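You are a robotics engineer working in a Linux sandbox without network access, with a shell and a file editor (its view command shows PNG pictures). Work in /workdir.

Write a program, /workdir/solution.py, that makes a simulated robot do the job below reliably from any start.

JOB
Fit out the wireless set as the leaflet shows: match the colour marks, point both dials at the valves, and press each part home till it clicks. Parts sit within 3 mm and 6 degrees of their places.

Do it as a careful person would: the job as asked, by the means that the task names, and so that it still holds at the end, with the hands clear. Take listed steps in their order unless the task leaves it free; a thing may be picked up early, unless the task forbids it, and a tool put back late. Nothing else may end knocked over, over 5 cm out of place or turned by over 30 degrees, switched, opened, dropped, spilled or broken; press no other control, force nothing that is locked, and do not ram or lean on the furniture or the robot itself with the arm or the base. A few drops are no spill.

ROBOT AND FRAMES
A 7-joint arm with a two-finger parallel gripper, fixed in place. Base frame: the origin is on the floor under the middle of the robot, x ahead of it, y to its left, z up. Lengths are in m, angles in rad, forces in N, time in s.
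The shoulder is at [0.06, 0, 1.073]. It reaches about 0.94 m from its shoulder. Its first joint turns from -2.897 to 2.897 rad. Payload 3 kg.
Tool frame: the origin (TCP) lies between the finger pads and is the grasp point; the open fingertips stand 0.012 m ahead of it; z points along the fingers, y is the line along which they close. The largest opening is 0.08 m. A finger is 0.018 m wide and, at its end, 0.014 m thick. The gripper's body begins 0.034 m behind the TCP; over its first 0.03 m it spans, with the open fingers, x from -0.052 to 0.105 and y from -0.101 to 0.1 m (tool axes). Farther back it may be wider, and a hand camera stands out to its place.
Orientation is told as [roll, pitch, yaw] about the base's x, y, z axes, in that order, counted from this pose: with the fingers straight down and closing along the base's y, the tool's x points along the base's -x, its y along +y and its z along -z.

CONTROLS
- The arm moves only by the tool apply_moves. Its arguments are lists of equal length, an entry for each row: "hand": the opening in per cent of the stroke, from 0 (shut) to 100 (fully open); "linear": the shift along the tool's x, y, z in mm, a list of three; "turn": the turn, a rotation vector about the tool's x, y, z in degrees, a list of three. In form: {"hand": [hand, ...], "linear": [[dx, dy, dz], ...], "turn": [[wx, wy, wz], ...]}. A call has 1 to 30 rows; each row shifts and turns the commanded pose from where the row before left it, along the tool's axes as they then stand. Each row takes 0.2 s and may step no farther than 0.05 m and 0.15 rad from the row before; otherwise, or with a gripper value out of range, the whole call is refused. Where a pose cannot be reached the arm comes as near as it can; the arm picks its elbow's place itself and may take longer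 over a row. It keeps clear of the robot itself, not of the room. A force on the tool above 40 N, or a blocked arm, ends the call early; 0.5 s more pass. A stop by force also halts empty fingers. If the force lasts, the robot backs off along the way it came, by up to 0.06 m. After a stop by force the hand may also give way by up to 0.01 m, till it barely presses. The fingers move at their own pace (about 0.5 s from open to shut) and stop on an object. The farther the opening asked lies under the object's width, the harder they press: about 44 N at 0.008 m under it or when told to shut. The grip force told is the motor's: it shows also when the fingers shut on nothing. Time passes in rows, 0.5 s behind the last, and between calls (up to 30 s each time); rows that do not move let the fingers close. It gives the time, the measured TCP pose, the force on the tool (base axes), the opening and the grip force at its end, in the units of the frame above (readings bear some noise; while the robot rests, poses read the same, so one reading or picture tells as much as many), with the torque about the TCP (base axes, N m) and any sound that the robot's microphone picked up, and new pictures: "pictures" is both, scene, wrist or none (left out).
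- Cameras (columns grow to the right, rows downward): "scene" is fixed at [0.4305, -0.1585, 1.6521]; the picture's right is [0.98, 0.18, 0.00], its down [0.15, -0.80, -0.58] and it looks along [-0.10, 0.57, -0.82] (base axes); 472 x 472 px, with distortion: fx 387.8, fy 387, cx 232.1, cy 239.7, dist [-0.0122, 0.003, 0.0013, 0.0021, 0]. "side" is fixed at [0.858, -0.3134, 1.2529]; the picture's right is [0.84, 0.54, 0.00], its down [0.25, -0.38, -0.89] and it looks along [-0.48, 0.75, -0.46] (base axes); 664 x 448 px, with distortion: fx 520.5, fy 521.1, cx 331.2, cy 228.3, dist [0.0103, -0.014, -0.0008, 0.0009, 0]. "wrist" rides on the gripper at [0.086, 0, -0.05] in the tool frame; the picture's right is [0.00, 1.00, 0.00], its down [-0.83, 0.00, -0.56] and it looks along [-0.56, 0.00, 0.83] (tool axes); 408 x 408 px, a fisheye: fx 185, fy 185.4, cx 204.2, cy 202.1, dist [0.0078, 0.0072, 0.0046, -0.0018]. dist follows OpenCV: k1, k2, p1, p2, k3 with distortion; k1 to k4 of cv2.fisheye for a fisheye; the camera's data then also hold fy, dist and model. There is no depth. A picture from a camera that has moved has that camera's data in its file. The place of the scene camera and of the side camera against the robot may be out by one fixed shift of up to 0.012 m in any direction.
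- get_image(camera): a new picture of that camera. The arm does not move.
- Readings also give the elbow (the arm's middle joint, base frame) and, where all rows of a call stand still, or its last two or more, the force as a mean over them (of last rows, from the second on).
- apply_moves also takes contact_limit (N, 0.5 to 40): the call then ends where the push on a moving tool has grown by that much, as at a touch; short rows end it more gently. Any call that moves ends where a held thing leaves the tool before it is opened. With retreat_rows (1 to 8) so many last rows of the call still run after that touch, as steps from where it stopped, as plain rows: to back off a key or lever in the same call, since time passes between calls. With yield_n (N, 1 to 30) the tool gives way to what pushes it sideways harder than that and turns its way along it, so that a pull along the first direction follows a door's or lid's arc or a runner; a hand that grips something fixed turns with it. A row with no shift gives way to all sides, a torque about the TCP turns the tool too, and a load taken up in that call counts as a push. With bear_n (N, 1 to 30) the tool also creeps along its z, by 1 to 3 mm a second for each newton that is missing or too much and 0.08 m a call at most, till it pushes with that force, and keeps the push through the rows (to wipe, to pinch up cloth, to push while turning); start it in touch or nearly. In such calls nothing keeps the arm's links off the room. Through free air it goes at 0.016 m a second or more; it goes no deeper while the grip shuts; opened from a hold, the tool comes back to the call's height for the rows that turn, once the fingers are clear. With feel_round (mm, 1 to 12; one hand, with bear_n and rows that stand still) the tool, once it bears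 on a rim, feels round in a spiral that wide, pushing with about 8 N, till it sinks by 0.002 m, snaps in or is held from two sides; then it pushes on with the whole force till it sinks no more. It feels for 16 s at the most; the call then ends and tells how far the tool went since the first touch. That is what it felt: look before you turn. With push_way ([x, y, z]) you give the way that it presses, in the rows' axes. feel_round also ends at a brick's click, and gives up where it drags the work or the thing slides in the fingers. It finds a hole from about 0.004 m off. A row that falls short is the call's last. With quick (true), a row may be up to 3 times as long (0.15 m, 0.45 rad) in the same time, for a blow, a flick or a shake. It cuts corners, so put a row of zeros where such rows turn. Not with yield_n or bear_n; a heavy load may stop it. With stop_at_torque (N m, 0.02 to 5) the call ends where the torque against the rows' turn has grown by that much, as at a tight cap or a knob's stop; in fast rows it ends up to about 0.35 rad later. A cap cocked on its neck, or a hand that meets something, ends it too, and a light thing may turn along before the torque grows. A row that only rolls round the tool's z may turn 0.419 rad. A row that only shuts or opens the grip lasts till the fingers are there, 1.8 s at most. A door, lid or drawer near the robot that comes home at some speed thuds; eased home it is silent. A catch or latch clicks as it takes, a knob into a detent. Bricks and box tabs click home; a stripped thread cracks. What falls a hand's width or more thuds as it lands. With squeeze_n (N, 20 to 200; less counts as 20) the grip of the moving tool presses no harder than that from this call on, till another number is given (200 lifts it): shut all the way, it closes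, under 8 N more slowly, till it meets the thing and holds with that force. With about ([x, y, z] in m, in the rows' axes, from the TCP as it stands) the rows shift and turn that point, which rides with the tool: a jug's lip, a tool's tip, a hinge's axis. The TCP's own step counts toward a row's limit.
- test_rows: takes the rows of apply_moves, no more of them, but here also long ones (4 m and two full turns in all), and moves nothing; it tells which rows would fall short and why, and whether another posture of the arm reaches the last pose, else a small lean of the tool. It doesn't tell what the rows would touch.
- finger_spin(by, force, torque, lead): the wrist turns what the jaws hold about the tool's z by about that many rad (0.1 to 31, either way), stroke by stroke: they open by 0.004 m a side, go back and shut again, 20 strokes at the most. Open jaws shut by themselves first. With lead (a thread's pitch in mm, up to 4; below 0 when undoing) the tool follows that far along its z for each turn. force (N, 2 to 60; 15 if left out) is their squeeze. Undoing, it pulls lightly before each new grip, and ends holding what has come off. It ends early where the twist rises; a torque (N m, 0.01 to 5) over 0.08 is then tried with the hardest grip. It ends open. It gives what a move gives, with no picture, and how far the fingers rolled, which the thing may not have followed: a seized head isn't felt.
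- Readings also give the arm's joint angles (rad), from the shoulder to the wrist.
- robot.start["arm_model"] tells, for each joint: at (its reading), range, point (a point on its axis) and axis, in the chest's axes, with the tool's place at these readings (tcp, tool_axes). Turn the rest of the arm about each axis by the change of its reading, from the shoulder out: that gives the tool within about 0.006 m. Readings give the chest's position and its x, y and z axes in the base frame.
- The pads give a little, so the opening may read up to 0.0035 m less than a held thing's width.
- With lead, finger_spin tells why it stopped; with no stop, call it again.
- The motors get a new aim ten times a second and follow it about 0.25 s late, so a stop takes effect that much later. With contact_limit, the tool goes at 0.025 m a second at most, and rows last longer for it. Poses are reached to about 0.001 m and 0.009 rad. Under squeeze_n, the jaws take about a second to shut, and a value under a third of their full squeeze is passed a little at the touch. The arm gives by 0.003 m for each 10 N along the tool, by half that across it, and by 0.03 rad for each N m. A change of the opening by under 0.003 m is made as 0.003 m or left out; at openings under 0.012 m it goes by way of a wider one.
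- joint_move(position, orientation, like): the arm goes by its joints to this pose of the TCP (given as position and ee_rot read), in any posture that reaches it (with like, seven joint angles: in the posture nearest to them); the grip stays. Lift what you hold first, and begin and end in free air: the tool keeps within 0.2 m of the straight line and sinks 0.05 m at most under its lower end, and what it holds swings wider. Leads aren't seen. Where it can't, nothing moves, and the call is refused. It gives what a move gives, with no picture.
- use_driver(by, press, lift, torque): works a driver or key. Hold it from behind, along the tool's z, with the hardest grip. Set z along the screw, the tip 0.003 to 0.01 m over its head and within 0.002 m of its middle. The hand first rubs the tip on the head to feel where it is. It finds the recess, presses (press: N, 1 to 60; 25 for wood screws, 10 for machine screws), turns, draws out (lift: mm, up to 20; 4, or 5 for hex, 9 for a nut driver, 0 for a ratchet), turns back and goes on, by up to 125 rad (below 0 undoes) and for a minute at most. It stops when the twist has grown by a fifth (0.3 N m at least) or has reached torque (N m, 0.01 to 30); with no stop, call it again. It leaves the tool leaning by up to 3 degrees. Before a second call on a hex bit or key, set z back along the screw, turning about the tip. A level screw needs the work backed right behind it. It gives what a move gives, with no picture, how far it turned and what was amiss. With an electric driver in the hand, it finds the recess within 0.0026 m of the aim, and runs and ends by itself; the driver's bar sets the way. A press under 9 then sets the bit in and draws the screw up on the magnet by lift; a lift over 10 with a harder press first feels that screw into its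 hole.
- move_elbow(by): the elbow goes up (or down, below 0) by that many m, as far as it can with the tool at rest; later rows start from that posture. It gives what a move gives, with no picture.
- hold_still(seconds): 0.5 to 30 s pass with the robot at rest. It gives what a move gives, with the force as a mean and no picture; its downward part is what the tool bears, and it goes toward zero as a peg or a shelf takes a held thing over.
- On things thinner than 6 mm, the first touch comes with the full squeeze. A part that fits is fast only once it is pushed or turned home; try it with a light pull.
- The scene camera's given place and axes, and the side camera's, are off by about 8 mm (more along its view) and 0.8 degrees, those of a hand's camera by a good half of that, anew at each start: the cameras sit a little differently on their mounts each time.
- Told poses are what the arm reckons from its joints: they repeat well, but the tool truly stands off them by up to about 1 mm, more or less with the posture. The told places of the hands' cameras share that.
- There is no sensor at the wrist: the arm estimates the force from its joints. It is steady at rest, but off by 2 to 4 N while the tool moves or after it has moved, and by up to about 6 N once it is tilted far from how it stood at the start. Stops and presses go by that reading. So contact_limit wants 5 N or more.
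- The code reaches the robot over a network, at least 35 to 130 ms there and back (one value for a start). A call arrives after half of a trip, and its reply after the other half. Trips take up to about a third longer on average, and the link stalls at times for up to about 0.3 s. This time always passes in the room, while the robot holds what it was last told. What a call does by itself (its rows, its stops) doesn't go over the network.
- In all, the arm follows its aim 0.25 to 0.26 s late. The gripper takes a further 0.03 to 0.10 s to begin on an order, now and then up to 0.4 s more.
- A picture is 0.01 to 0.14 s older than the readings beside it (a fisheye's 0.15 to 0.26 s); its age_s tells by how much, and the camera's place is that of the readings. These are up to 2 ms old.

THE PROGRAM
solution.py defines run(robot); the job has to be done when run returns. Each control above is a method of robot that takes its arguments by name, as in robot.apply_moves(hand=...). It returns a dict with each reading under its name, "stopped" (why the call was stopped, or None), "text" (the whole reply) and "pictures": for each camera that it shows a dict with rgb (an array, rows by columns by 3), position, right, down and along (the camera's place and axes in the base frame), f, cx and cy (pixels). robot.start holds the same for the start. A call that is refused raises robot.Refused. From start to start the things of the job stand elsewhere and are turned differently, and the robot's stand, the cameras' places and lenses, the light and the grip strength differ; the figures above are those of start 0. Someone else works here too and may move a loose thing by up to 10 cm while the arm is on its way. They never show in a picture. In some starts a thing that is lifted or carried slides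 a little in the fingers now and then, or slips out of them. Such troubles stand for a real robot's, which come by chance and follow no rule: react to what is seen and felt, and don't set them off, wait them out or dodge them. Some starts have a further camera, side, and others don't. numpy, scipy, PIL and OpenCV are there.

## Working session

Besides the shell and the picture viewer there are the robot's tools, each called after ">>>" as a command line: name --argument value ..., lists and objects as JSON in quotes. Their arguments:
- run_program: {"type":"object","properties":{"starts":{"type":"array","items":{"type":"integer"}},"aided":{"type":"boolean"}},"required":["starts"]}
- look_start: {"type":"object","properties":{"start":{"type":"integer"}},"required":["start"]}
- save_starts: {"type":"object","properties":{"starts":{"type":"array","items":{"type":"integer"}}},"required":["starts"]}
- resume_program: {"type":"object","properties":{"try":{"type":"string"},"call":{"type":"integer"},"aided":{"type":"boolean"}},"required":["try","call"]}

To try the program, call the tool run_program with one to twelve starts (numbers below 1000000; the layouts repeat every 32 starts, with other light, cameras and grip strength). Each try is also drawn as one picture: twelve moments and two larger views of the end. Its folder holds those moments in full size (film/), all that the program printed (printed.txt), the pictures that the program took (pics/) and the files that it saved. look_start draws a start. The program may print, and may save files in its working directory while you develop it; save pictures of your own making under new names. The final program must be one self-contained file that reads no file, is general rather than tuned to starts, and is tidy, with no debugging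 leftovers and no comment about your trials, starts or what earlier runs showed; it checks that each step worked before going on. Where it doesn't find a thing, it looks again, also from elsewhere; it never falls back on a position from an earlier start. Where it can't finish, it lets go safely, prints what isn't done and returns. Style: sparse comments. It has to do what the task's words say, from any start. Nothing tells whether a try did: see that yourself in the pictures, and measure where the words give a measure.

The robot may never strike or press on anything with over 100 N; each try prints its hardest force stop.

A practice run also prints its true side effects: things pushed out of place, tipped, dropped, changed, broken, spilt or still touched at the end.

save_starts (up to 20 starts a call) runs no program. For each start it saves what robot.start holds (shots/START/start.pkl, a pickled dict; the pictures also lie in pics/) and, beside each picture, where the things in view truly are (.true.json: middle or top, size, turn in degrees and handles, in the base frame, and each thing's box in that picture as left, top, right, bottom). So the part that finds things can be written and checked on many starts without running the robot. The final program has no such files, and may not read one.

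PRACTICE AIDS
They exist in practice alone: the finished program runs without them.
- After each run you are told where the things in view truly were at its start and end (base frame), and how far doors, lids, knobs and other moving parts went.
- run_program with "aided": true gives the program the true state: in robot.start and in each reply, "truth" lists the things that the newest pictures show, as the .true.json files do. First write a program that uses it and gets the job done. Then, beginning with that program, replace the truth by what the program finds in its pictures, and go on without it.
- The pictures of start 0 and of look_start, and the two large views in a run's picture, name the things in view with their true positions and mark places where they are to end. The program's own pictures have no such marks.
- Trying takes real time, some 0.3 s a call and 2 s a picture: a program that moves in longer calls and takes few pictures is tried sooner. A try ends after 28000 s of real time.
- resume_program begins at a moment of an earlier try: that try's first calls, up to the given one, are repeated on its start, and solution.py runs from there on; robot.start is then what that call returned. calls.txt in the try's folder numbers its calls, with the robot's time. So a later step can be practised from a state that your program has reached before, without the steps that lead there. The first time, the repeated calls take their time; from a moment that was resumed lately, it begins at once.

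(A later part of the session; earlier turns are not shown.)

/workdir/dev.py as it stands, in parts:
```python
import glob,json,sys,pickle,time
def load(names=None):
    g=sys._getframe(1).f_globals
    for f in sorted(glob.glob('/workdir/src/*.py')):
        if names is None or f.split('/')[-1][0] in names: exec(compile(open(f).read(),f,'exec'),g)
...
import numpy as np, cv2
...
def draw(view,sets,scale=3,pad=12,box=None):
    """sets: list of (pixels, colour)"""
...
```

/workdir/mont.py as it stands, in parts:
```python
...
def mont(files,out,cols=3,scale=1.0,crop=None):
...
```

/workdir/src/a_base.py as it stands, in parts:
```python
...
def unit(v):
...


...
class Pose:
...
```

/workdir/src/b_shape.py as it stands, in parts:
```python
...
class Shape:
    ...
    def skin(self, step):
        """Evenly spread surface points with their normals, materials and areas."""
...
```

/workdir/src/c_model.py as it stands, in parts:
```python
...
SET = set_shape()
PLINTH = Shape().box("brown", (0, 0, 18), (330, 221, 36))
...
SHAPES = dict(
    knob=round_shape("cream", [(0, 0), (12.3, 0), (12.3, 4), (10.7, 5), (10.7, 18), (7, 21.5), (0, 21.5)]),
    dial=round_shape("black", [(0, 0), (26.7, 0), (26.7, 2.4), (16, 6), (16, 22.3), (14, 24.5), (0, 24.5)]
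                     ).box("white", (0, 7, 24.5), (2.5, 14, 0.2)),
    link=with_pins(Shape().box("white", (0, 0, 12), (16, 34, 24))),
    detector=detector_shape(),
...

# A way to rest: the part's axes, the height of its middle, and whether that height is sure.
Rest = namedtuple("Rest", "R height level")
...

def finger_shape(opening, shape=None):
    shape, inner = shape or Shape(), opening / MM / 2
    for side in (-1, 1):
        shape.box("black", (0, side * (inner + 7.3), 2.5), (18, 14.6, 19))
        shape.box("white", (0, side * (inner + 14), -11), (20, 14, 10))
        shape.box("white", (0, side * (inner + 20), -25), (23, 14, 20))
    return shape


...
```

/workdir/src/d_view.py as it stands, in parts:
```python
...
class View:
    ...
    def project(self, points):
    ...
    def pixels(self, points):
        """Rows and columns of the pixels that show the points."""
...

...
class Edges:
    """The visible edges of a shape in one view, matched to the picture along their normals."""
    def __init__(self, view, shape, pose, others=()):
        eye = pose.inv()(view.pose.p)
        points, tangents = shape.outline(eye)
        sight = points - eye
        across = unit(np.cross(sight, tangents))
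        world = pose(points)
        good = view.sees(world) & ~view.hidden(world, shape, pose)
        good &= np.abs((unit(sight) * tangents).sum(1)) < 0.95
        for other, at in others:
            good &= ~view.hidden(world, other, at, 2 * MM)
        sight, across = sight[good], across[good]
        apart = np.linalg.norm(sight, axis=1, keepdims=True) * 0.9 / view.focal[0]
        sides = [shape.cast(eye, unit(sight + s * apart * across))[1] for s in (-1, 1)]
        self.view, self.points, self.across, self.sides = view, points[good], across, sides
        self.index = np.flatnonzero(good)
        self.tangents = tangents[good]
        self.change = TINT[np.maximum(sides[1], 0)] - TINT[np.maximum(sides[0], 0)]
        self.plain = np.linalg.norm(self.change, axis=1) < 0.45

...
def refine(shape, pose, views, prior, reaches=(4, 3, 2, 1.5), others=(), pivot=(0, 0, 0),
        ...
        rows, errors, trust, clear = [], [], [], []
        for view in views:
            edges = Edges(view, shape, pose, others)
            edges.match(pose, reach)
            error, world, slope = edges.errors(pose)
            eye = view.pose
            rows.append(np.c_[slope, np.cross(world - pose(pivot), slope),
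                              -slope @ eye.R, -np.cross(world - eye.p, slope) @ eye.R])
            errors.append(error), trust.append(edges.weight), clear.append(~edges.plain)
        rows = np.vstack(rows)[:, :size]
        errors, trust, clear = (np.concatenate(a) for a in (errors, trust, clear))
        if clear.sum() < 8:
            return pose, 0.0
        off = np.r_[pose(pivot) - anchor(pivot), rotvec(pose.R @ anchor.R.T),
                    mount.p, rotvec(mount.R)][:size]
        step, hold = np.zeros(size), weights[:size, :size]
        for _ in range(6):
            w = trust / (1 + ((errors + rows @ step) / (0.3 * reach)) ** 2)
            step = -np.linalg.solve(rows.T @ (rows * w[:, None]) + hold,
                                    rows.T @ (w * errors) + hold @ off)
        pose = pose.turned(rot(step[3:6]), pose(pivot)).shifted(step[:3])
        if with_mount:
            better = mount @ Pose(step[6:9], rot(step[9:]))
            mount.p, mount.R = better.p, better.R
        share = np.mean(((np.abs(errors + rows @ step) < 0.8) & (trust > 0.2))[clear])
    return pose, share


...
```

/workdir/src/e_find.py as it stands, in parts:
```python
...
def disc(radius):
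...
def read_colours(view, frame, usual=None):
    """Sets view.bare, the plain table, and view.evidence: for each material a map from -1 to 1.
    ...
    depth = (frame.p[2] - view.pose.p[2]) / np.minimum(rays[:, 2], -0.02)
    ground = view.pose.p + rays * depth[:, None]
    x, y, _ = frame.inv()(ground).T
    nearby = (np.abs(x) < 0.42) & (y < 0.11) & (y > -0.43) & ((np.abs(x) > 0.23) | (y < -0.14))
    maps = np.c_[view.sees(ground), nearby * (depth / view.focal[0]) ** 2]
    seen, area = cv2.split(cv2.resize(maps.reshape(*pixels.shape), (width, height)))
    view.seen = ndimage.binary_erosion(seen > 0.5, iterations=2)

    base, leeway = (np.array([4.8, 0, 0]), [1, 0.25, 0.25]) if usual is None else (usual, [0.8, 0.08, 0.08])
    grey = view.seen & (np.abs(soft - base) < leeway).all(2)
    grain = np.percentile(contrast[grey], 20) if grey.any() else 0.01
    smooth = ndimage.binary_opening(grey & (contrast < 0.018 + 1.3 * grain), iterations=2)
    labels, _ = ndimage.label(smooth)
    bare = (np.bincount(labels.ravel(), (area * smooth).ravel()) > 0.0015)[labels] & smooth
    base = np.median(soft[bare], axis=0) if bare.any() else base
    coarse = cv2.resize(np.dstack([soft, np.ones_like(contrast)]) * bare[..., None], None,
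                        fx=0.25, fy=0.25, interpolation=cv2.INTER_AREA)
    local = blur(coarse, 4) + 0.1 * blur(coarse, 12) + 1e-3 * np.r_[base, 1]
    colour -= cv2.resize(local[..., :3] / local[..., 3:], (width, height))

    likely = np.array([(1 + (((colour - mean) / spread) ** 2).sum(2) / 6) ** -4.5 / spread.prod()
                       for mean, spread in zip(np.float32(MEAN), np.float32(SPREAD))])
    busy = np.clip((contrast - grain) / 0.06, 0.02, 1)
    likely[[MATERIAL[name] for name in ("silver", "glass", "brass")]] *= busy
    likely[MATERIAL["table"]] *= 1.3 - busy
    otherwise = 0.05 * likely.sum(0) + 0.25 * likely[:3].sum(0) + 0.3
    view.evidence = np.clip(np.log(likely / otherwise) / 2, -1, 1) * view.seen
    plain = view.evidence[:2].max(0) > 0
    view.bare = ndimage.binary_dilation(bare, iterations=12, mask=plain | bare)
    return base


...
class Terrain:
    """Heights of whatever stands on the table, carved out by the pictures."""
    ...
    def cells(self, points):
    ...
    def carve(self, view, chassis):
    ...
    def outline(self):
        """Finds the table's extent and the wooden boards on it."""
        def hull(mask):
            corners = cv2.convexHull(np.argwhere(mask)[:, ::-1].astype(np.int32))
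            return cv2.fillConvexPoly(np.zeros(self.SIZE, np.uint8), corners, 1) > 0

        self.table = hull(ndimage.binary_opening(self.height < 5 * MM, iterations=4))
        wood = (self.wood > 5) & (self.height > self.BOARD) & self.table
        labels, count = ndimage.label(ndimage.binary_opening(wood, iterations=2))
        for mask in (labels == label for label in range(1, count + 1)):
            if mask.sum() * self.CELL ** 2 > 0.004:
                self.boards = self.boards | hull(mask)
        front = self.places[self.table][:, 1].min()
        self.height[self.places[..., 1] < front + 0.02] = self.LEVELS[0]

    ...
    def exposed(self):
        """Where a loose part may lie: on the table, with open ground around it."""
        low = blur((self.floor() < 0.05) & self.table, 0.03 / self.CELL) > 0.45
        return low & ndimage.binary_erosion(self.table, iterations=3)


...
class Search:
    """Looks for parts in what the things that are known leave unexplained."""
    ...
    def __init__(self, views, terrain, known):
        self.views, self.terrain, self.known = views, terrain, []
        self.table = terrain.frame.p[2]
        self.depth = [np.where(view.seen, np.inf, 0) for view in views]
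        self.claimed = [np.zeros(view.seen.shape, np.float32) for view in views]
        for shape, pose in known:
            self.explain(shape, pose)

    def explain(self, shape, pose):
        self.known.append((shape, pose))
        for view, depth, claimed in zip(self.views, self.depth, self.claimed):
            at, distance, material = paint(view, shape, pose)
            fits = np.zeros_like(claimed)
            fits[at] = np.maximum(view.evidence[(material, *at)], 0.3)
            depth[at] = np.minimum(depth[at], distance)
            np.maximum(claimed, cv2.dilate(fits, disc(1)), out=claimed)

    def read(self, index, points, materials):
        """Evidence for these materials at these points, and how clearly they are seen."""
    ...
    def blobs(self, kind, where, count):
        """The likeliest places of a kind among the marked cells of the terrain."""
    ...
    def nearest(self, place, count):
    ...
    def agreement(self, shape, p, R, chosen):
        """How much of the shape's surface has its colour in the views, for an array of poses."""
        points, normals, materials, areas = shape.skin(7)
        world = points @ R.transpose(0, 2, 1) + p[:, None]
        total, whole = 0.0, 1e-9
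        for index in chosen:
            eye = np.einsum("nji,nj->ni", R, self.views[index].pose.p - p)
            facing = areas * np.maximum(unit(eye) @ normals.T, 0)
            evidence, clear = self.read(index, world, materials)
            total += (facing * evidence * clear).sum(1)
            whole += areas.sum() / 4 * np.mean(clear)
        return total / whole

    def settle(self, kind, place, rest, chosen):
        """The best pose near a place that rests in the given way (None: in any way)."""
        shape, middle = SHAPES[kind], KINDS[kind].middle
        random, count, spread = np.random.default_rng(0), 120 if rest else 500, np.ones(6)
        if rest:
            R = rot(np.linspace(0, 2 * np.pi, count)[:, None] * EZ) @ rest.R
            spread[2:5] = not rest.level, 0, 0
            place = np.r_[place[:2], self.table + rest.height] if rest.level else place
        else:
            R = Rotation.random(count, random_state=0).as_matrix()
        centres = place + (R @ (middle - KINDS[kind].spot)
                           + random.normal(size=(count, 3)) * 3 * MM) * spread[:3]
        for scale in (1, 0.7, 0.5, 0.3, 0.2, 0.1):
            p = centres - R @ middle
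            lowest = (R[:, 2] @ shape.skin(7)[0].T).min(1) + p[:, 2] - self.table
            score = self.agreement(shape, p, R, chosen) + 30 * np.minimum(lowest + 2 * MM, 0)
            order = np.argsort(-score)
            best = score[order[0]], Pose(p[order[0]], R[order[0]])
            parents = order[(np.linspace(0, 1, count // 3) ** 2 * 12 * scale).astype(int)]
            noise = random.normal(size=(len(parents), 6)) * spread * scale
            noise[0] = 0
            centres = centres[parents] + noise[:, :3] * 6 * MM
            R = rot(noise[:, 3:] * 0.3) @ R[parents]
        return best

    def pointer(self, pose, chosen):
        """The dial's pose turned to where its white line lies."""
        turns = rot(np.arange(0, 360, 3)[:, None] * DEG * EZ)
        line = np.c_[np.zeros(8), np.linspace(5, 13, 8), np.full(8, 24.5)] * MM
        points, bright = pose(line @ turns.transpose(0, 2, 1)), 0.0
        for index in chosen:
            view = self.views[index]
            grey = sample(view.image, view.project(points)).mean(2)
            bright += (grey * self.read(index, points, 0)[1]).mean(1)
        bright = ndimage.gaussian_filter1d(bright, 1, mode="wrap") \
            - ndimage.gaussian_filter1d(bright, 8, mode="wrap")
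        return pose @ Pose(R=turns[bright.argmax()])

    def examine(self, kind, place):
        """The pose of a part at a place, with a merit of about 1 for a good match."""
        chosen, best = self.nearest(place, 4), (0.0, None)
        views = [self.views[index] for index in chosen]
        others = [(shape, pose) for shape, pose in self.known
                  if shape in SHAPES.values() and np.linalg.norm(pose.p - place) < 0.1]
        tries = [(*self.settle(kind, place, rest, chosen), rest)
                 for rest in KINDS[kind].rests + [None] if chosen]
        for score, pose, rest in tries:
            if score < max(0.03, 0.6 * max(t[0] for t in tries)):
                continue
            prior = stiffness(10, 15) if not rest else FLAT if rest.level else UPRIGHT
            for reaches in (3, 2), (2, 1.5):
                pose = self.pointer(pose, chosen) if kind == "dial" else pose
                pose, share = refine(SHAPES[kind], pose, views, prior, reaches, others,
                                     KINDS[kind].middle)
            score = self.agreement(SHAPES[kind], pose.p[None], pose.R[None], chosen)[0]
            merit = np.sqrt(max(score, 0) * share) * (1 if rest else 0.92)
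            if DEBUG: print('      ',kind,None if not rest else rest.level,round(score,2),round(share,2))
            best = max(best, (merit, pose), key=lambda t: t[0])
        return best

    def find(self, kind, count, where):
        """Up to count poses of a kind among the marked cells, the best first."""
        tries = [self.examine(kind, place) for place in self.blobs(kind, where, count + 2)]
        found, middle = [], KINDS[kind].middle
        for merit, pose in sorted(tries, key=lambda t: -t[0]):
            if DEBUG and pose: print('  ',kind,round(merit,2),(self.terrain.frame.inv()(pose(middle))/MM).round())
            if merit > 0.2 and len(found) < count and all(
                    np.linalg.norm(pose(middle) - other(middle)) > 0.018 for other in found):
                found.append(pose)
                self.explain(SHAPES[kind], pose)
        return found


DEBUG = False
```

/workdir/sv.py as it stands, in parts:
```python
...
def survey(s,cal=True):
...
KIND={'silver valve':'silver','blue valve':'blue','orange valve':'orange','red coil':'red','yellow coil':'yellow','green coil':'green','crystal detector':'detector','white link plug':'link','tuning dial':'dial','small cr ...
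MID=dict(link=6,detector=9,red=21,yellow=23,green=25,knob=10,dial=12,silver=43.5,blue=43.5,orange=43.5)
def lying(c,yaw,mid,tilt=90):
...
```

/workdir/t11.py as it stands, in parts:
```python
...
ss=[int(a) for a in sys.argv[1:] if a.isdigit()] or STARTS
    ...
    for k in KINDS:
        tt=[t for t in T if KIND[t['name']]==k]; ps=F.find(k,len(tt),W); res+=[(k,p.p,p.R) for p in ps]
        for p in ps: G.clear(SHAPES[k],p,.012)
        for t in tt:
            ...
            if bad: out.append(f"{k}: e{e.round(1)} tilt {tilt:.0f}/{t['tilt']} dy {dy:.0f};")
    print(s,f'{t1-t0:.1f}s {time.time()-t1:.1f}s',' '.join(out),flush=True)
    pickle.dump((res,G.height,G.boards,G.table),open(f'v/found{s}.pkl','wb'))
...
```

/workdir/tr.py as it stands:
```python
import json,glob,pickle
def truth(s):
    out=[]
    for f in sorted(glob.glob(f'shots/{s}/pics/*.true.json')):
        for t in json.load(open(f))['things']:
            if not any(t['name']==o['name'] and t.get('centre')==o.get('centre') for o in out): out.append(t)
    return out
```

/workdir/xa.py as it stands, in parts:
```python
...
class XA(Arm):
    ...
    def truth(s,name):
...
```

View /workdir/v/a.png

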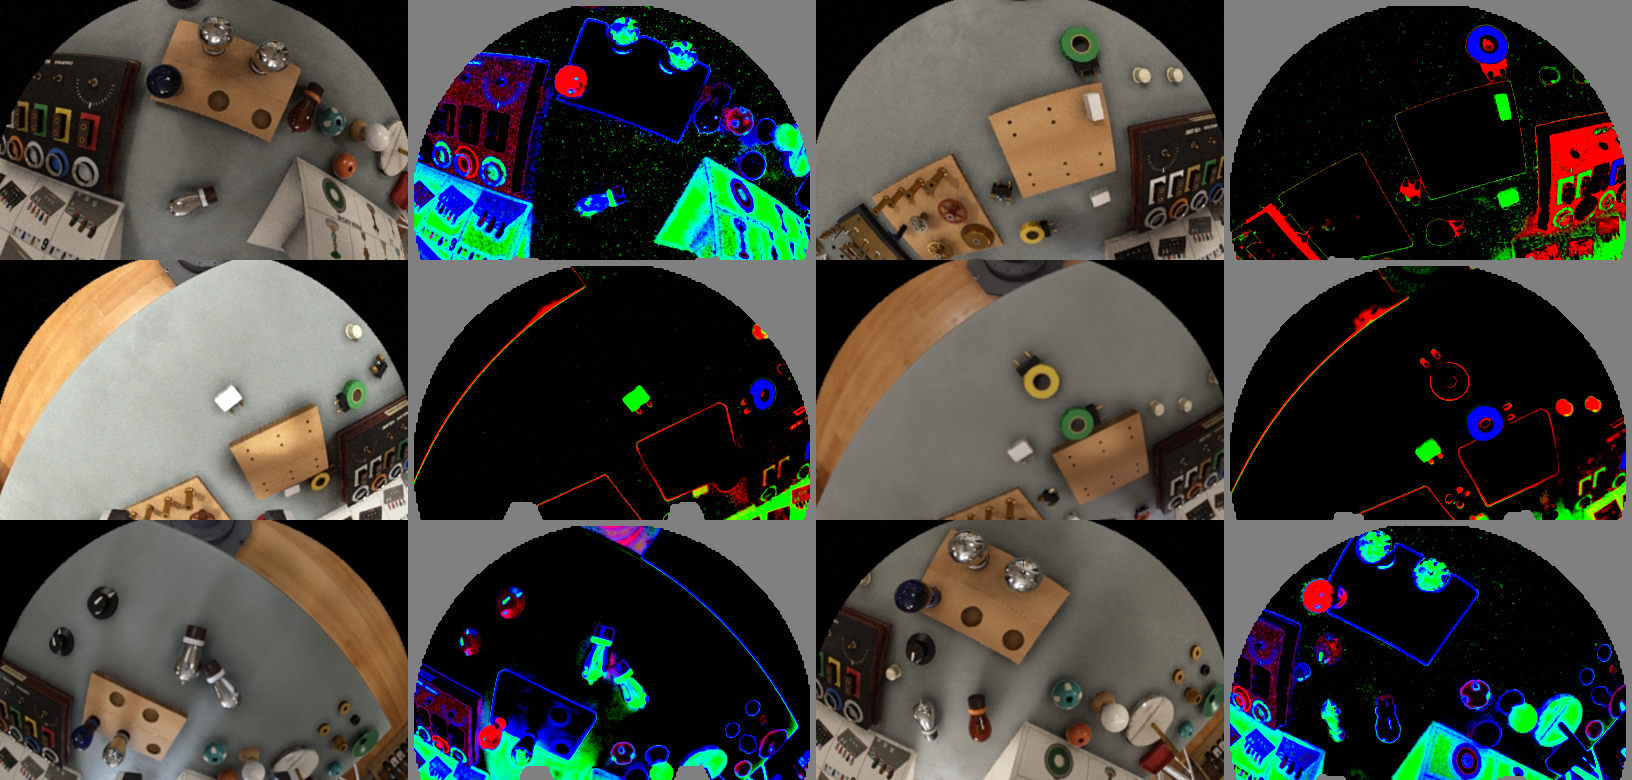

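```bash
cd /workdir && python3 - <<'E'
s=open('src/d_view.py').read()
s=s.replace("""        self.index = np.flatnonzero(good)
""","")
s=s.replace("""        self.view, self.points, self.across, self.sides = view, points[good], across, sides
""","""        self.view, self.points, self.across = view, points[good], across
        self.distinct = sides[0] != sides[1]
        self.outward = across * np.c_[(sides[1] < 0) * 1.0 - (sides[0] < 0)]
""")
s=s.replace("clear.append(~edges.plain)","clear.append(edges.distinct)")
s=s.replace("(trust > 0.2))[clear]","(trust > 0.1))[clear]")
open('src/d_view.py','w').write(s)
s=open('src/e_find.py').read()
s=s.replace("[0.8, 0.08, 0.08]","[0.8, 0.14, 0.14]")
s=s.replace("""    likely[MATERIAL["table"]] *= 1.3 - busy
""","""    likely[MATERIAL["silver"]] += 0.3 * busy * likely[MATERIAL["white"]]
    likely[MATERIAL["table"]] *= 1.3 - busy
""")
s=s.replace("""    def examine(self""","""    def apart(self, shape, pose, chosen):
        \"\"\"The share of the part's outline that has plain ground or a known thing beside it.\"\"\"
        votes = [0.0]
        for index in chosen:
            view = self.views[index]
            edges = Edges(view, shape, pose)
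            beside = pose(edges.points + 5 * MM * edges.outward)[edges.outward.any(1)]
            v, u = view.pixels(beside)
            ground = (view.evidence[:3, v, u].max(0) > -0.3) | view.bare[v, u]
            votes += list((ground | (self.claimed[index][v, u] > 0))[view.seen[v, u]])
        return np.mean(votes)

    def support(self, shape, pose):
        \"\"\"How far the part would float above the highest ground under it.\"\"\"
        points = pose(shape.skin(7)[0])
        ground = self.ground[self.terrain.cells(points)]
        return (points[:, 2] - self.table - ground).min()

    def examine(self""")
s=s.replace("""            merit = np.sqrt(max(score, 0) * share) * (1 if rest else 0.92)
            if DEBUG: print('      ',kind,None if not rest else rest.level,round(score,2),round(share,2))
""","""            apart, floats = self.apart(SHAPES[kind], pose, chosen), self.support(SHAPES[kind], pose)
            merit = (np.clip(score + 0.2, 0, 1) * share * apart) ** 0.5 * (1 if rest else 0.92)
            merit *= np.interp(floats, (5 * MM, 15 * MM), (1, 0))
            if DEBUG: print('      ',kind,None if not rest else rest.level,'score %.2f share %.2f apart %.2f floats %.0f'%(score,share,apart,floats/MM))
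""")
s=s.replace("""        tries = [self.examine(kind, place) for place in self.blobs(kind, where, count + 2)]
        found, middle = [], KINDS[kind].middle
        for merit, pose in sorted(tries, key=lambda t: -t[0]):
            if DEBUG and pose: print('  ',kind,round(merit,2),(self.terrain.frame.inv()(pose(middle))/MM).round())
            if merit > 0.2 and len(found) < count and all(
                    np.linalg.norm(pose(middle) - other(middle)) > 0.018 for other in found):
                found.append(pose)
                self.explain(SHAPES[kind], pose)
        return found
""","""        tries, middle = [], KINDS[kind].middle
        for place in self.blobs(kind, where, count + 7):
            if sum(merit > 0.7 for merit, _ in tries) < count:
                merit, pose = self.examine(kind, place)
                if DEBUG and pose: print('  ',kind,round(merit,2),(self.terrain.frame.inv()(pose(middle))/MM).round())
                same = [t for t in tries if pose and np.linalg.norm(pose(middle) - t[1](middle)) < 0.02]
                if merit > max([0.35] + [t[0] for t in same]):
                    tries = [t for t in tries if t not in same] + [(merit, pose)]
        found = sorted(tries, key=lambda t: -t[0])[:count]
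        for _, pose in found:
            self.explain(SHAPES[kind], pose)
        return found
""")
s=s.replace("""        self.table = terrain.frame.p[2]
""","""        self.table, self.ground = terrain.frame.p[2], terrain.boards * terrain.BOARD
""")
s=s.replace("""        self.known.append((shape, pose))
""","""        self.known.append((shape, pose))
        if shape is SET:
            self.ground[self.terrain.cells(pose(SET.skin(3)[0]))] = BLOCK_TOP * MM
""")
s=s.replace("""        return low & ndimage.binary_erosion(self.table, iterations=3)""","""        return low & ndimage.binary_erosion(self.table, iterations=3) & (np.abs(self.places[..., 0]) < 0.65)""")
open('src/e_find.py','w').write(s)
s=open('t11.py').read()
s=s.replace("ps=F.find(k,len(tt),W);","fs=F.find(k,len(tt),W); ps=[f[1] for f in fs]; ms.append(k[:3]+' '+','.join('%.0f'%(f[0]*100) for f in fs));").replace("out=[];","out=[]; ms=[];").replace("' '.join(out),flush","' '.join(ms),'\\n      '*bool(out),' '.join(out),flush")
open('t11.py','w').write(s)
E
python3 t11.py 2 3 4 10 11 19 > v/o1.txt & python3 t11.py 22 24 25 26 28 31; wait; cat v/o1.txt
```

```text
22 5.8s 25.9s gre 56 yel 60 red 60 blu 55 ora 59 dia 98,96 sil 69,60,58 lin 76,53 kno 93,90,88 det 64 
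       green: e[-4.3 17.   0.2] tilt 90/90 dy 97; link: e[ 0.1 -1.2  0.2] tilt 90/90 dy 8;
24 4.7s 23.6s gre 52 yel 49 red 68 blu 59 ora 64 dia 97,97 sil 70,61,48 lin 73,42 kno 91,87,86 det 57 
       green: e[-1.8  6.9 -1.1] tilt 90/90 dy -36; yellow: e[-1.1  3.  -1.1] tilt 90/90 dy -19;
25 6.7s 21.5s gre 62 yel 63 red 63 blu 55 ora 72 dia 98,95 sil 77,54,50 lin 74,56 kno 89,86,82 det 58 
       yellow: e[0.2 0.3 0. ] tilt 90/90 dy 6;
26 4.6s 33.0s gre 67 yel 68 red 64 blu 65 ora 39 dia 95,94 sil 77,54,41 lin 71,70 kno 93,92,87 det 64 
       orange: e[ 563.1 -619.1  -19.5] tilt 55/0 dy 0; silver: e[-39.2 -68.5   2.2] tilt 0/0 dy 0;
28 4.9s 23.3s gre 56 yel 66 red 50 blu 78 ora 53 dia 96,93 sil 73,54,45 lin 73,71 kno 92,89,87 det 51 
       green: e[-0.9 -0.3  0.1] tilt 90/90 dy -35;
31 4.6s 24.2s gre 66 yel 65 red 47 blu 54 ora 82 dia 94,93 sil 53,49,43 lin 65,62 kno 90,88,82 det 64 
       red: e[-1.1  3.3  0.1] tilt 89/90 dy 19; link: e[ 0.  -1.2 -0.6] tilt 90/90 dy -170; link: e[  76.  -133.2   -0.6] tilt 90/90 dy 89;
2 5.5s 22.1s gre 65 yel 54 red 67 blu 71 ora 61 dia 96,95 sil 70,62,47 lin 75,48 kno 90,89,85 det 56 
       yellow: e[-2.3 24.7 -0.7] tilt 90/90 dy 168; link: e[-188.7  -73.4   -0.7] tilt 90/90 dy -132;
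3 4.4s 27.3s gre 68 yel 64 red 68 blu 53 ora 67 dia 96,95 sil 75,56,53 lin 78,57 kno 93,90,87 det 50 
       blue: e[-383.5 -141.5  -33.3] tilt 84/0 dy 0;
4 6.5s 22.1s gre 76 yel 66 red 67 blu 76 ora 49 dia 98,94 sil 69,52,41 lin 80,73 kno 90,90,85 det 56 
       blue: e[-426.3 -167.5  -32.9] tilt 84/0 dy 0; silver: e[-79.5 -10.    1.8] tilt 0/0 dy 0;
10 5.3s 25.8s gre 48 yel 68 red 51 blu 57 ora 79 dia 95,93 sil 75,64,55 lin 69,64 kno 97,94,90 det 57  
11 5.3s 26.9s gre 67 yel 54 red 65 blu 79 ora 59 dia 98,96 sil 75,54,44 lin 82,63 kno 96,93,92 det 47 
       yellow: e[-0.6  0.6  0.2] tilt 90/90 dy 77; orange: e[-0.5  0.3  4. ] tilt 0/0 dy 0;
19 5.0s 25.2s gre 73 yel 69 red 68 blu 62 ora 61 dia 95,95 sil 67,66,41 lin 78,66 kno 96,94,89 det 53  
```

```bash
cd /workdir && python3 - <<'E'
s=open('src/c_model.py').read()
a=s.index("# A way to rest"); b=s.index("def finger_shape")
s=s[:a]+'''# A way to rest: the part's axes and the height of its middle (None: on anything level).
Rest = namedtuple("Rest", "R height")
# How a kind is told: its chief materials, their middle, their blob's size, its ways to rest.
Kind = namedtuple("Kind", "looks middle blob rests")


def describe(looks, middle, blob, lying=None):
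    rests = [Rest(np.eye(3), None if lying else middle * MM)]
    if lying:
        rests.append(Rest(rot(EY * lying[0] * DEG), lying[1] * MM))
    return Kind(looks, EZ * middle * MM, blob, rests)


KINDS = dict(
    green=describe(["green"], 37, 13, (90, 8)), yellow=describe(["yellow"], 35, 12, (90, 8)),
    red=describe(["red"], 33, 11, (90, 8)), dial=describe(["black"], 12, 13),
    blue=describe(["blue_glass"], 57, 11, (84, 19.4)),
    orange=describe(["orange_glass"], 57, 11, (84, 19.4)),
    silver=describe(["silver"], 57, 11, (84, 19.4)), knob=describe(["cream"], 12, 7),
    link=describe(["white"], 12, 8, (90, 8)),
    detector=describe(["brass", "black", "glass"], 14, 9, (90, 8.3)))


'''+s[b:]
open('src/c_model.py','w').write(s)
s=open('src/e_find.py').read()
a=s.index("    def settle("); b=s.index("    def pointer(")
s=s[:a]+'''    def settle(self, kind, place, rest, chosen):
        """The best pose near a place that rests in the given way (None: in any way)."""
        shape, middle = SHAPES[kind], KINDS[kind].middle
        random, count, spread = np.random.default_rng(0), 72 if rest else 400, np.ones(6)
        if rest:
            R = rot(np.linspace(0, 2 * np.pi, count)[:, None] * EZ) @ rest.R
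            spread[2:5] = rest.height is None, 0, 0
            place = np.r_[place[:2], self.table + rest.height] if rest.height else place
        else:
            R = Rotation.random(count, random_state=0).as_matrix()
        centres = np.tile(place, (count, 1))
        for scale in (1, 1, 0.7, 0.5, 0.3, 0.15, 0):
            p = centres - R @ middle
            lowest = (R[:, 2] @ shape.skin(7)[0].T).min(1) + p[:, 2] - self.table
            score = self.agreement(shape, p, R, chosen) + 30 * np.minimum(lowest + 2 * MM, 0)
            order = np.argsort(-score)
            best = score[order[0]], Pose(p[order[0]], R[order[0]])
            parents = order[(np.linspace(0, 1, 60 if rest else 120) ** 2 * 10 * scale).astype(int)]
            noise = random.normal(size=(len(parents), 6)) * spread * scale
            noise[0] = 0
            if scale > 0.4:
                noise[1::3] = np.outer(np.linspace(-10, 10, len(noise) // 3), np.eye(6)[5])
            centres = centres[parents] + noise[:, :3] * 5 * MM
            R = rot(noise[:, 3:] * 0.3) @ R[parents]
        return best

'''+s[b:]
s=s.replace("FLAT if rest.level else","FLAT if rest.height else").replace("rest.level","rest.height")
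open('src/e_find.py','w').write(s)
E
cat > t13.py <<'E'
from sv import *
import sv; sv.DEBUG=True
ims=[]
for a in sys.argv[1:]:
    s,k=a.split(':'); s=int(s)
    S,V=survey(s); V=[V[0],V[4]]+V[6:]; G=Terrain(S); base=read_colours(V[0],S)
    for v in V: read_colours(v,S,base); G.carve(v,S)
    G.outline(); F=Search(V,G,[(SET,S),(PLINTH,S)])
    for t in truth(s):
        if KIND[t['name']]!=k: continue
        c=np.array(t['centre']); print(s,k,t['tilt'],(S.inv()(c)/MM).round())
        bl=F.blobs(k,G.exposed(),12); d=[np.linalg.norm(b-c) for b in bl]; print('   rank',np.argmin(d),round(min(d)/MM))
        m,p=F.examine(k,bl[np.argmin(d)])
        for i in F.nearest(c,4):
            v=V[i]; u=v.project(c).astype(int); box=np.clip(np.r_[u-40,u+40],0,408)
            ims.append(draw(v,[(v.project(p(Edges(v,SHAPES[k],p).points)),(255,0,255))],2.5,box=box))
mont(ims,'v/a.png',8,1)
E
python3 t13.py 2:yellow 22:green 2:link 31:link 3:blue 26:orange 26:silver
```

```text
2 yellow 90 [211.  23.   9.]
   rank 0 16
       yellow 0.008 score 0.44 share 0.75 apart 0.77 floats 0
       yellow None score 0.54 share 0.58 apart 0.70 floats -48
22 green 90 [ 121. -166.    8.]
   rank 0 27
       green 0.008 score 0.73 share 0.71 apart 0.85 floats -0
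       green None score 0.64 share 0.57 apart 0.80 floats -0
2 link 90 [358. -23.   8.]
   rank 1 3
       link None score 0.33 share 0.43 apart 0.86 floats 4
       link 0.008 score 0.33 share 0.42 apart 0.93 floats -0
       link None score 0.53 share 0.33 apart 0.90 floats 3
2 link 90 [ 432. -210.    8.]
   rank 0 8
       link 0.008 score 0.78 share 0.60 apart 0.96 floats -0
       link None score 0.87 share 0.60 apart 0.95 floats -2
31 link 90 [ 349. -231.    9.]
   rank 0 6
       link None score 0.63 share 0.37 apart 0.82 floats -4
       link 0.008 score 0.61 share 0.52 apart 0.90 floats 0
       link None score 0.63 share 0.49 apart 0.90 floats -2
31 link 90 [ 217. -306.    9.]
   rank 1 5
       link None score 0.57 share 0.50 apart 0.95 floats -8
       link 0.008 score 0.60 share 0.48 apart 0.96 floats 0
       link None score 0.61 share 0.41 apart 0.96 floats -1
3 blue 0 [-223.  -84.   51.]
   rank 0 14
       blue None score 0.34 share 0.56 apart 0.95 floats -10
       blue None score 0.38 share 0.62 apart 0.94 floats -10
26 orange 0 [-351.  -27.   50.]
   rank 0 15
       orange None score 0.42 share 0.70 apart 0.78 floats 10
       orange None score 0.39 share 0.69 apart 0.79 floats 10
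26 silver 84 [-261. -281.   18.]
   rank 0 14
       silver 0.0194 score 0.58 share 0.77 apart 0.99 floats -0
       silver None score 0.58 share 0.78 apart 0.99 floats -1
26 silver 0 [-287.  -38.   50.]
   rank 3 18
       silver None score 0.13 share 0.69 apart 0.68 floats 9
       silver None score 0.15 share 0.38 apart 0.60 floats 17
26 silver 0 [-265. -114.   50.]
   rank 5 17
       silver None score 0.20 share 0.74 apart 0.95 floats -11
       silver None score 0.22 share 0.70 apart 0.95 floats -12
```

View /workdir/v/a.png

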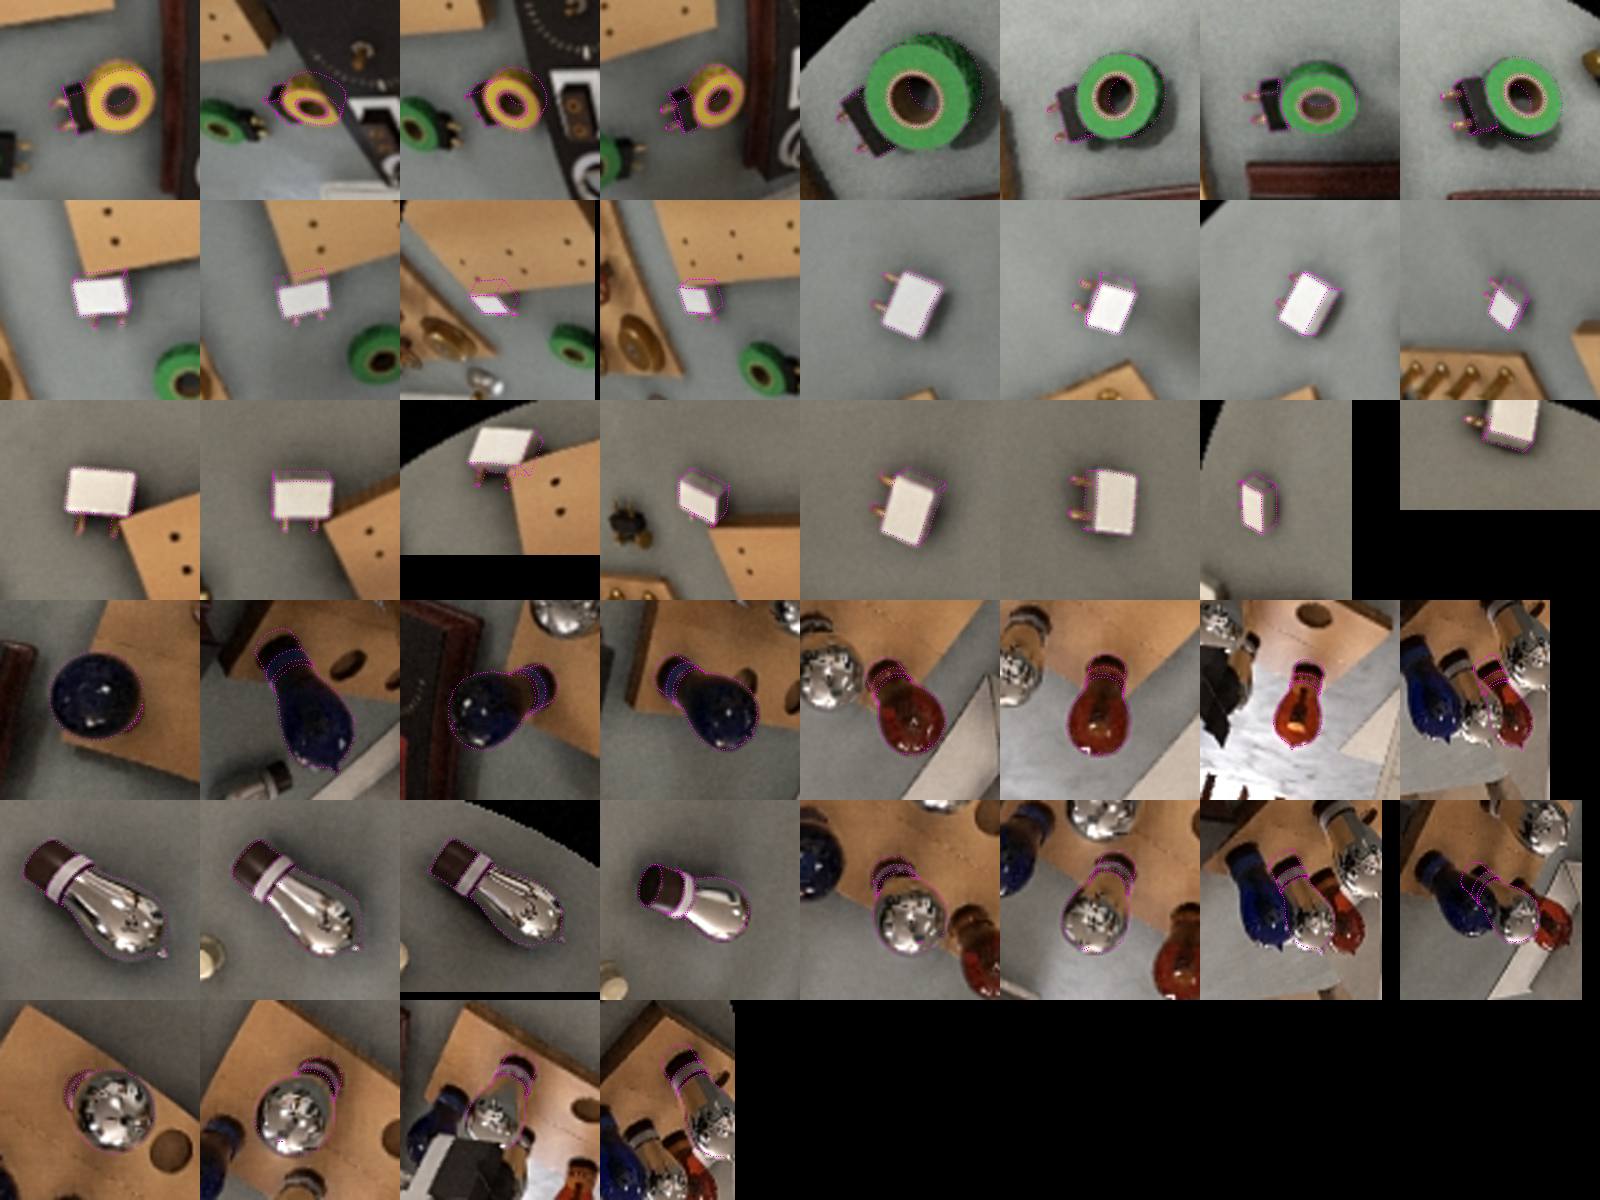

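```bash
cd /workdir && python3 - <<'E'
s=open('src/e_find.py').read()
s=s.replace("""        def hull(mask):
            corners = cv2.convexHull(np.argwhere(mask)[:, ::-1].astype(np.int32))
            return cv2.fillConvexPoly(np.zeros(self.SIZE, np.uint8), corners, 1) > 0

        self.table = hull(ndimage""","""        def rectangle(mask):
            corners = cv2.boxPoints(cv2.minAreaRect(np.argwhere(mask)[:, ::-1].astype(np.int32)))
            return cv2.fillConvexPoly(np.zeros(self.SIZE, np.uint8), np.int32(corners.round()), 1) > 0

        self.table = rectangle(ndimage""").replace("self.boards | hull(mask)","self.boards | rectangle(mask)")
s=s.replace("""terrain.frame.p[2], terrain.boards * terrain.BOARD
""","""terrain.frame.p[2], cv2.dilate(terrain.boards * terrain.BOARD, disc(4))
""")
s=s.replace("""        total, whole = 0.0, 1e-9
        for index in chosen:
            eye = np.einsum("nji,nj->ni", R, self.views[index].pose.p - p)
            facing = areas * np.maximum(unit(eye) @ normals.T, 0)
            evidence, clear = self.read(index, world, materials)
            total += (facing * evidence * clear).sum(1)
""","""        doubt = np.where(materials == MATERIAL["white"], R[:, 2] @ normals.T - 0.5, 1) < 0
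        total, whole = 0.0, 1e-9
        for index in chosen:
            eye = np.einsum("nji,nj->ni", R, self.views[index].pose.p - p)
            facing = areas * np.maximum(unit(eye) @ normals.T, 0)
            evidence, clear = self.read(index, world, materials)
            evidence = np.where(doubt, 0.4 * evidence + 0.2, evidence)
            total += (facing * evidence * clear).sum(1)
""")
s=s.replace("""    def find(self, kind, count, where):""","""    def find(self, kind, count, where):
        self.log=[]""")
s=s.replace("""                same = [t for""","""                if pose: self.log.append((merit,pose,self.best))
                same = [t for""")
s=s.replace("""            best = max(best, (merit""","""            if merit>best[0]: self.best='%.2f %.2f %.2f'%(score,share,apart)
            best = max(best, (merit""")
open('src/e_find.py','w').write(s)
s=open('t11.py').read()
s=s.replace("        for p in ps: G.clear","""        for m,p,txt in F.log:
            if m>.35 and min(np.linalg.norm(p(EZ*MID[k]*MM)-t['centre']) for t in tt)>.02:
                c=p(KINDS[k].middle); v=V[F.nearest(c+EZ*.03,1)[0]]; u=v.project(c).astype(int); box=np.clip(np.r_[u-40,u+40],0,408)
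                im=draw(v,[(v.project(p(Edges(v,SHAPES[k],p).points)),(255,0,255))],2.5,box=box); cv2.putText(im,f'{s} {k} {m:.2f}',(2,12),0,.45,(0,255,255)); cv2.putText(im,txt,(2,26),0,.45,(0,255,255)); fp.append(im)
        for p in ps: G.clear""").replace("ims=[]","ims=[];fp=[]")
s+="mont(fp,'v/b%d.png'%ss[0],8,1)\n"
open('t11.py','w').write(s)
E
python3 t11.py 2 3 4 10 11 19 > v/o1.txt & python3 t11.py 22 24 25 26 28 31; wait; cat v/o1.txt; python3 -c "
import cv2,numpy as np
a=[cv2.imread('v/b%d.png'%i) for i in (2,22)]; w=max(x.shape[1] for x in a); cv2.imwrite('v/b.png',np.vstack([np.pad(x,((0,0),(0,w-x.shape[1]),(0,0))) for x in a]))"
```

```text
22 5.5s 20.4s gre 74 yel 60 red 62 dia 98,96 blu 57 ora 59 sil 69,62,60 kno 93,90,88 lin 79,54 det 64 
       link: e[-8.8 -9.1  0.2] tilt 90/90 dy -173;
24 4.3s 17.2s gre 57 yel 47 red 68 dia 97,97 blu 59 ora 64 sil 70,61,49 kno 91,87,86 lin 72,54 det 56 
       green: e[-0.3 -1.5 -1.1] tilt 90/90 dy -77; yellow: e[-0.9  5.1 -1.1] tilt 90/90 dy -29;
25 3.6s 17.4s gre 69 yel 64 red 63 dia 98,95 blu 54 ora 72 sil 77,53,52 kno 89,86,82 lin 75,64 det 58 
       yellow: e[0.2 0.3 0. ] tilt 90/90 dy 6;
26 3.7s 19.6s gre 67 yel 68 red 64 dia 95,94 blu 65 ora 58 sil 77,56,51 kno 92,91,87 lin 76,73 det 63  
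28 4.9s 28.2s gre 56 yel 66 red 50 dia 96,93 blu 78 ora 53 sil 73,53,48 kno 92,89,87 lin 75,75 det 51 
       green: e[-0.9 -0.3  0.1] tilt 90/90 dy -35;
31 5.0s 26.6s gre 66 yel 65 red 57 dia 94,93 blu 54 ora 82 sil 55,50,49 kno 89,86,82 lin 68,66 det 64 
       silver: e[-264.8  -23.2   34.1] tilt 0/84 dy 0; link: e[ 0.  -1.2 -0.6] tilt 90/90 dy -170;
2 5.4s 19.2s gre 69 yel 60 red 67 dia 96,95 blu 71 ora 59 sil 69,62,47 kno 91,89,85 lin 76,54 det 57 
       link: e[-0.6  0.4 -1.7] tilt 86/90 dy -2;Traceback (most recent call last):
  File "/workdir/t11.py", line 14, in <module>
    c=p(KINDS[k].middle); v=V[F.nearest(c+EZ*.03,1)[0]]; u=v.project(c).astype(int); box=np.clip(np.r_[u-40,u+40],0,408)
                              ~~~~~~~~~~~~~~~~~~~~~^^^
IndexError: list index out of range
[ WARN:0@0.010] global loadsave.cpp:275 findDecoder imread_('v/b2.png'): can't open/read file: check file path/integrity
Traceback (most recent call last):
  File "<string>", line 3, in <module>
    a=[cv2.imread('v/b%d.png'%i) for i in (2,22)]; w=max(x.shape[1] for x in a); cv2.imwrite('v/b.png',np.vstack([np.pad(x,((0,0),(0,w-x.shape[1]),(0,0))) for x in a]))
                                                     ~~~^^^^^^^^^^^^^^^^^^^^^^^
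  File "<string>", line 3, in <genexpr>
    a=[cv2.imread('v/b%d.png'%i) for i in (2,22)]; w=max(x.shape[1] for x in a); cv2.imwrite('v/b.png',np.vstack([np.pad(x,((0,0),(0,w-x.shape[1]),(0,0))) for x in a]))
                                                         ^^^^^^^
AttributeError: 'NoneType' object has no attribute 'shape'
```

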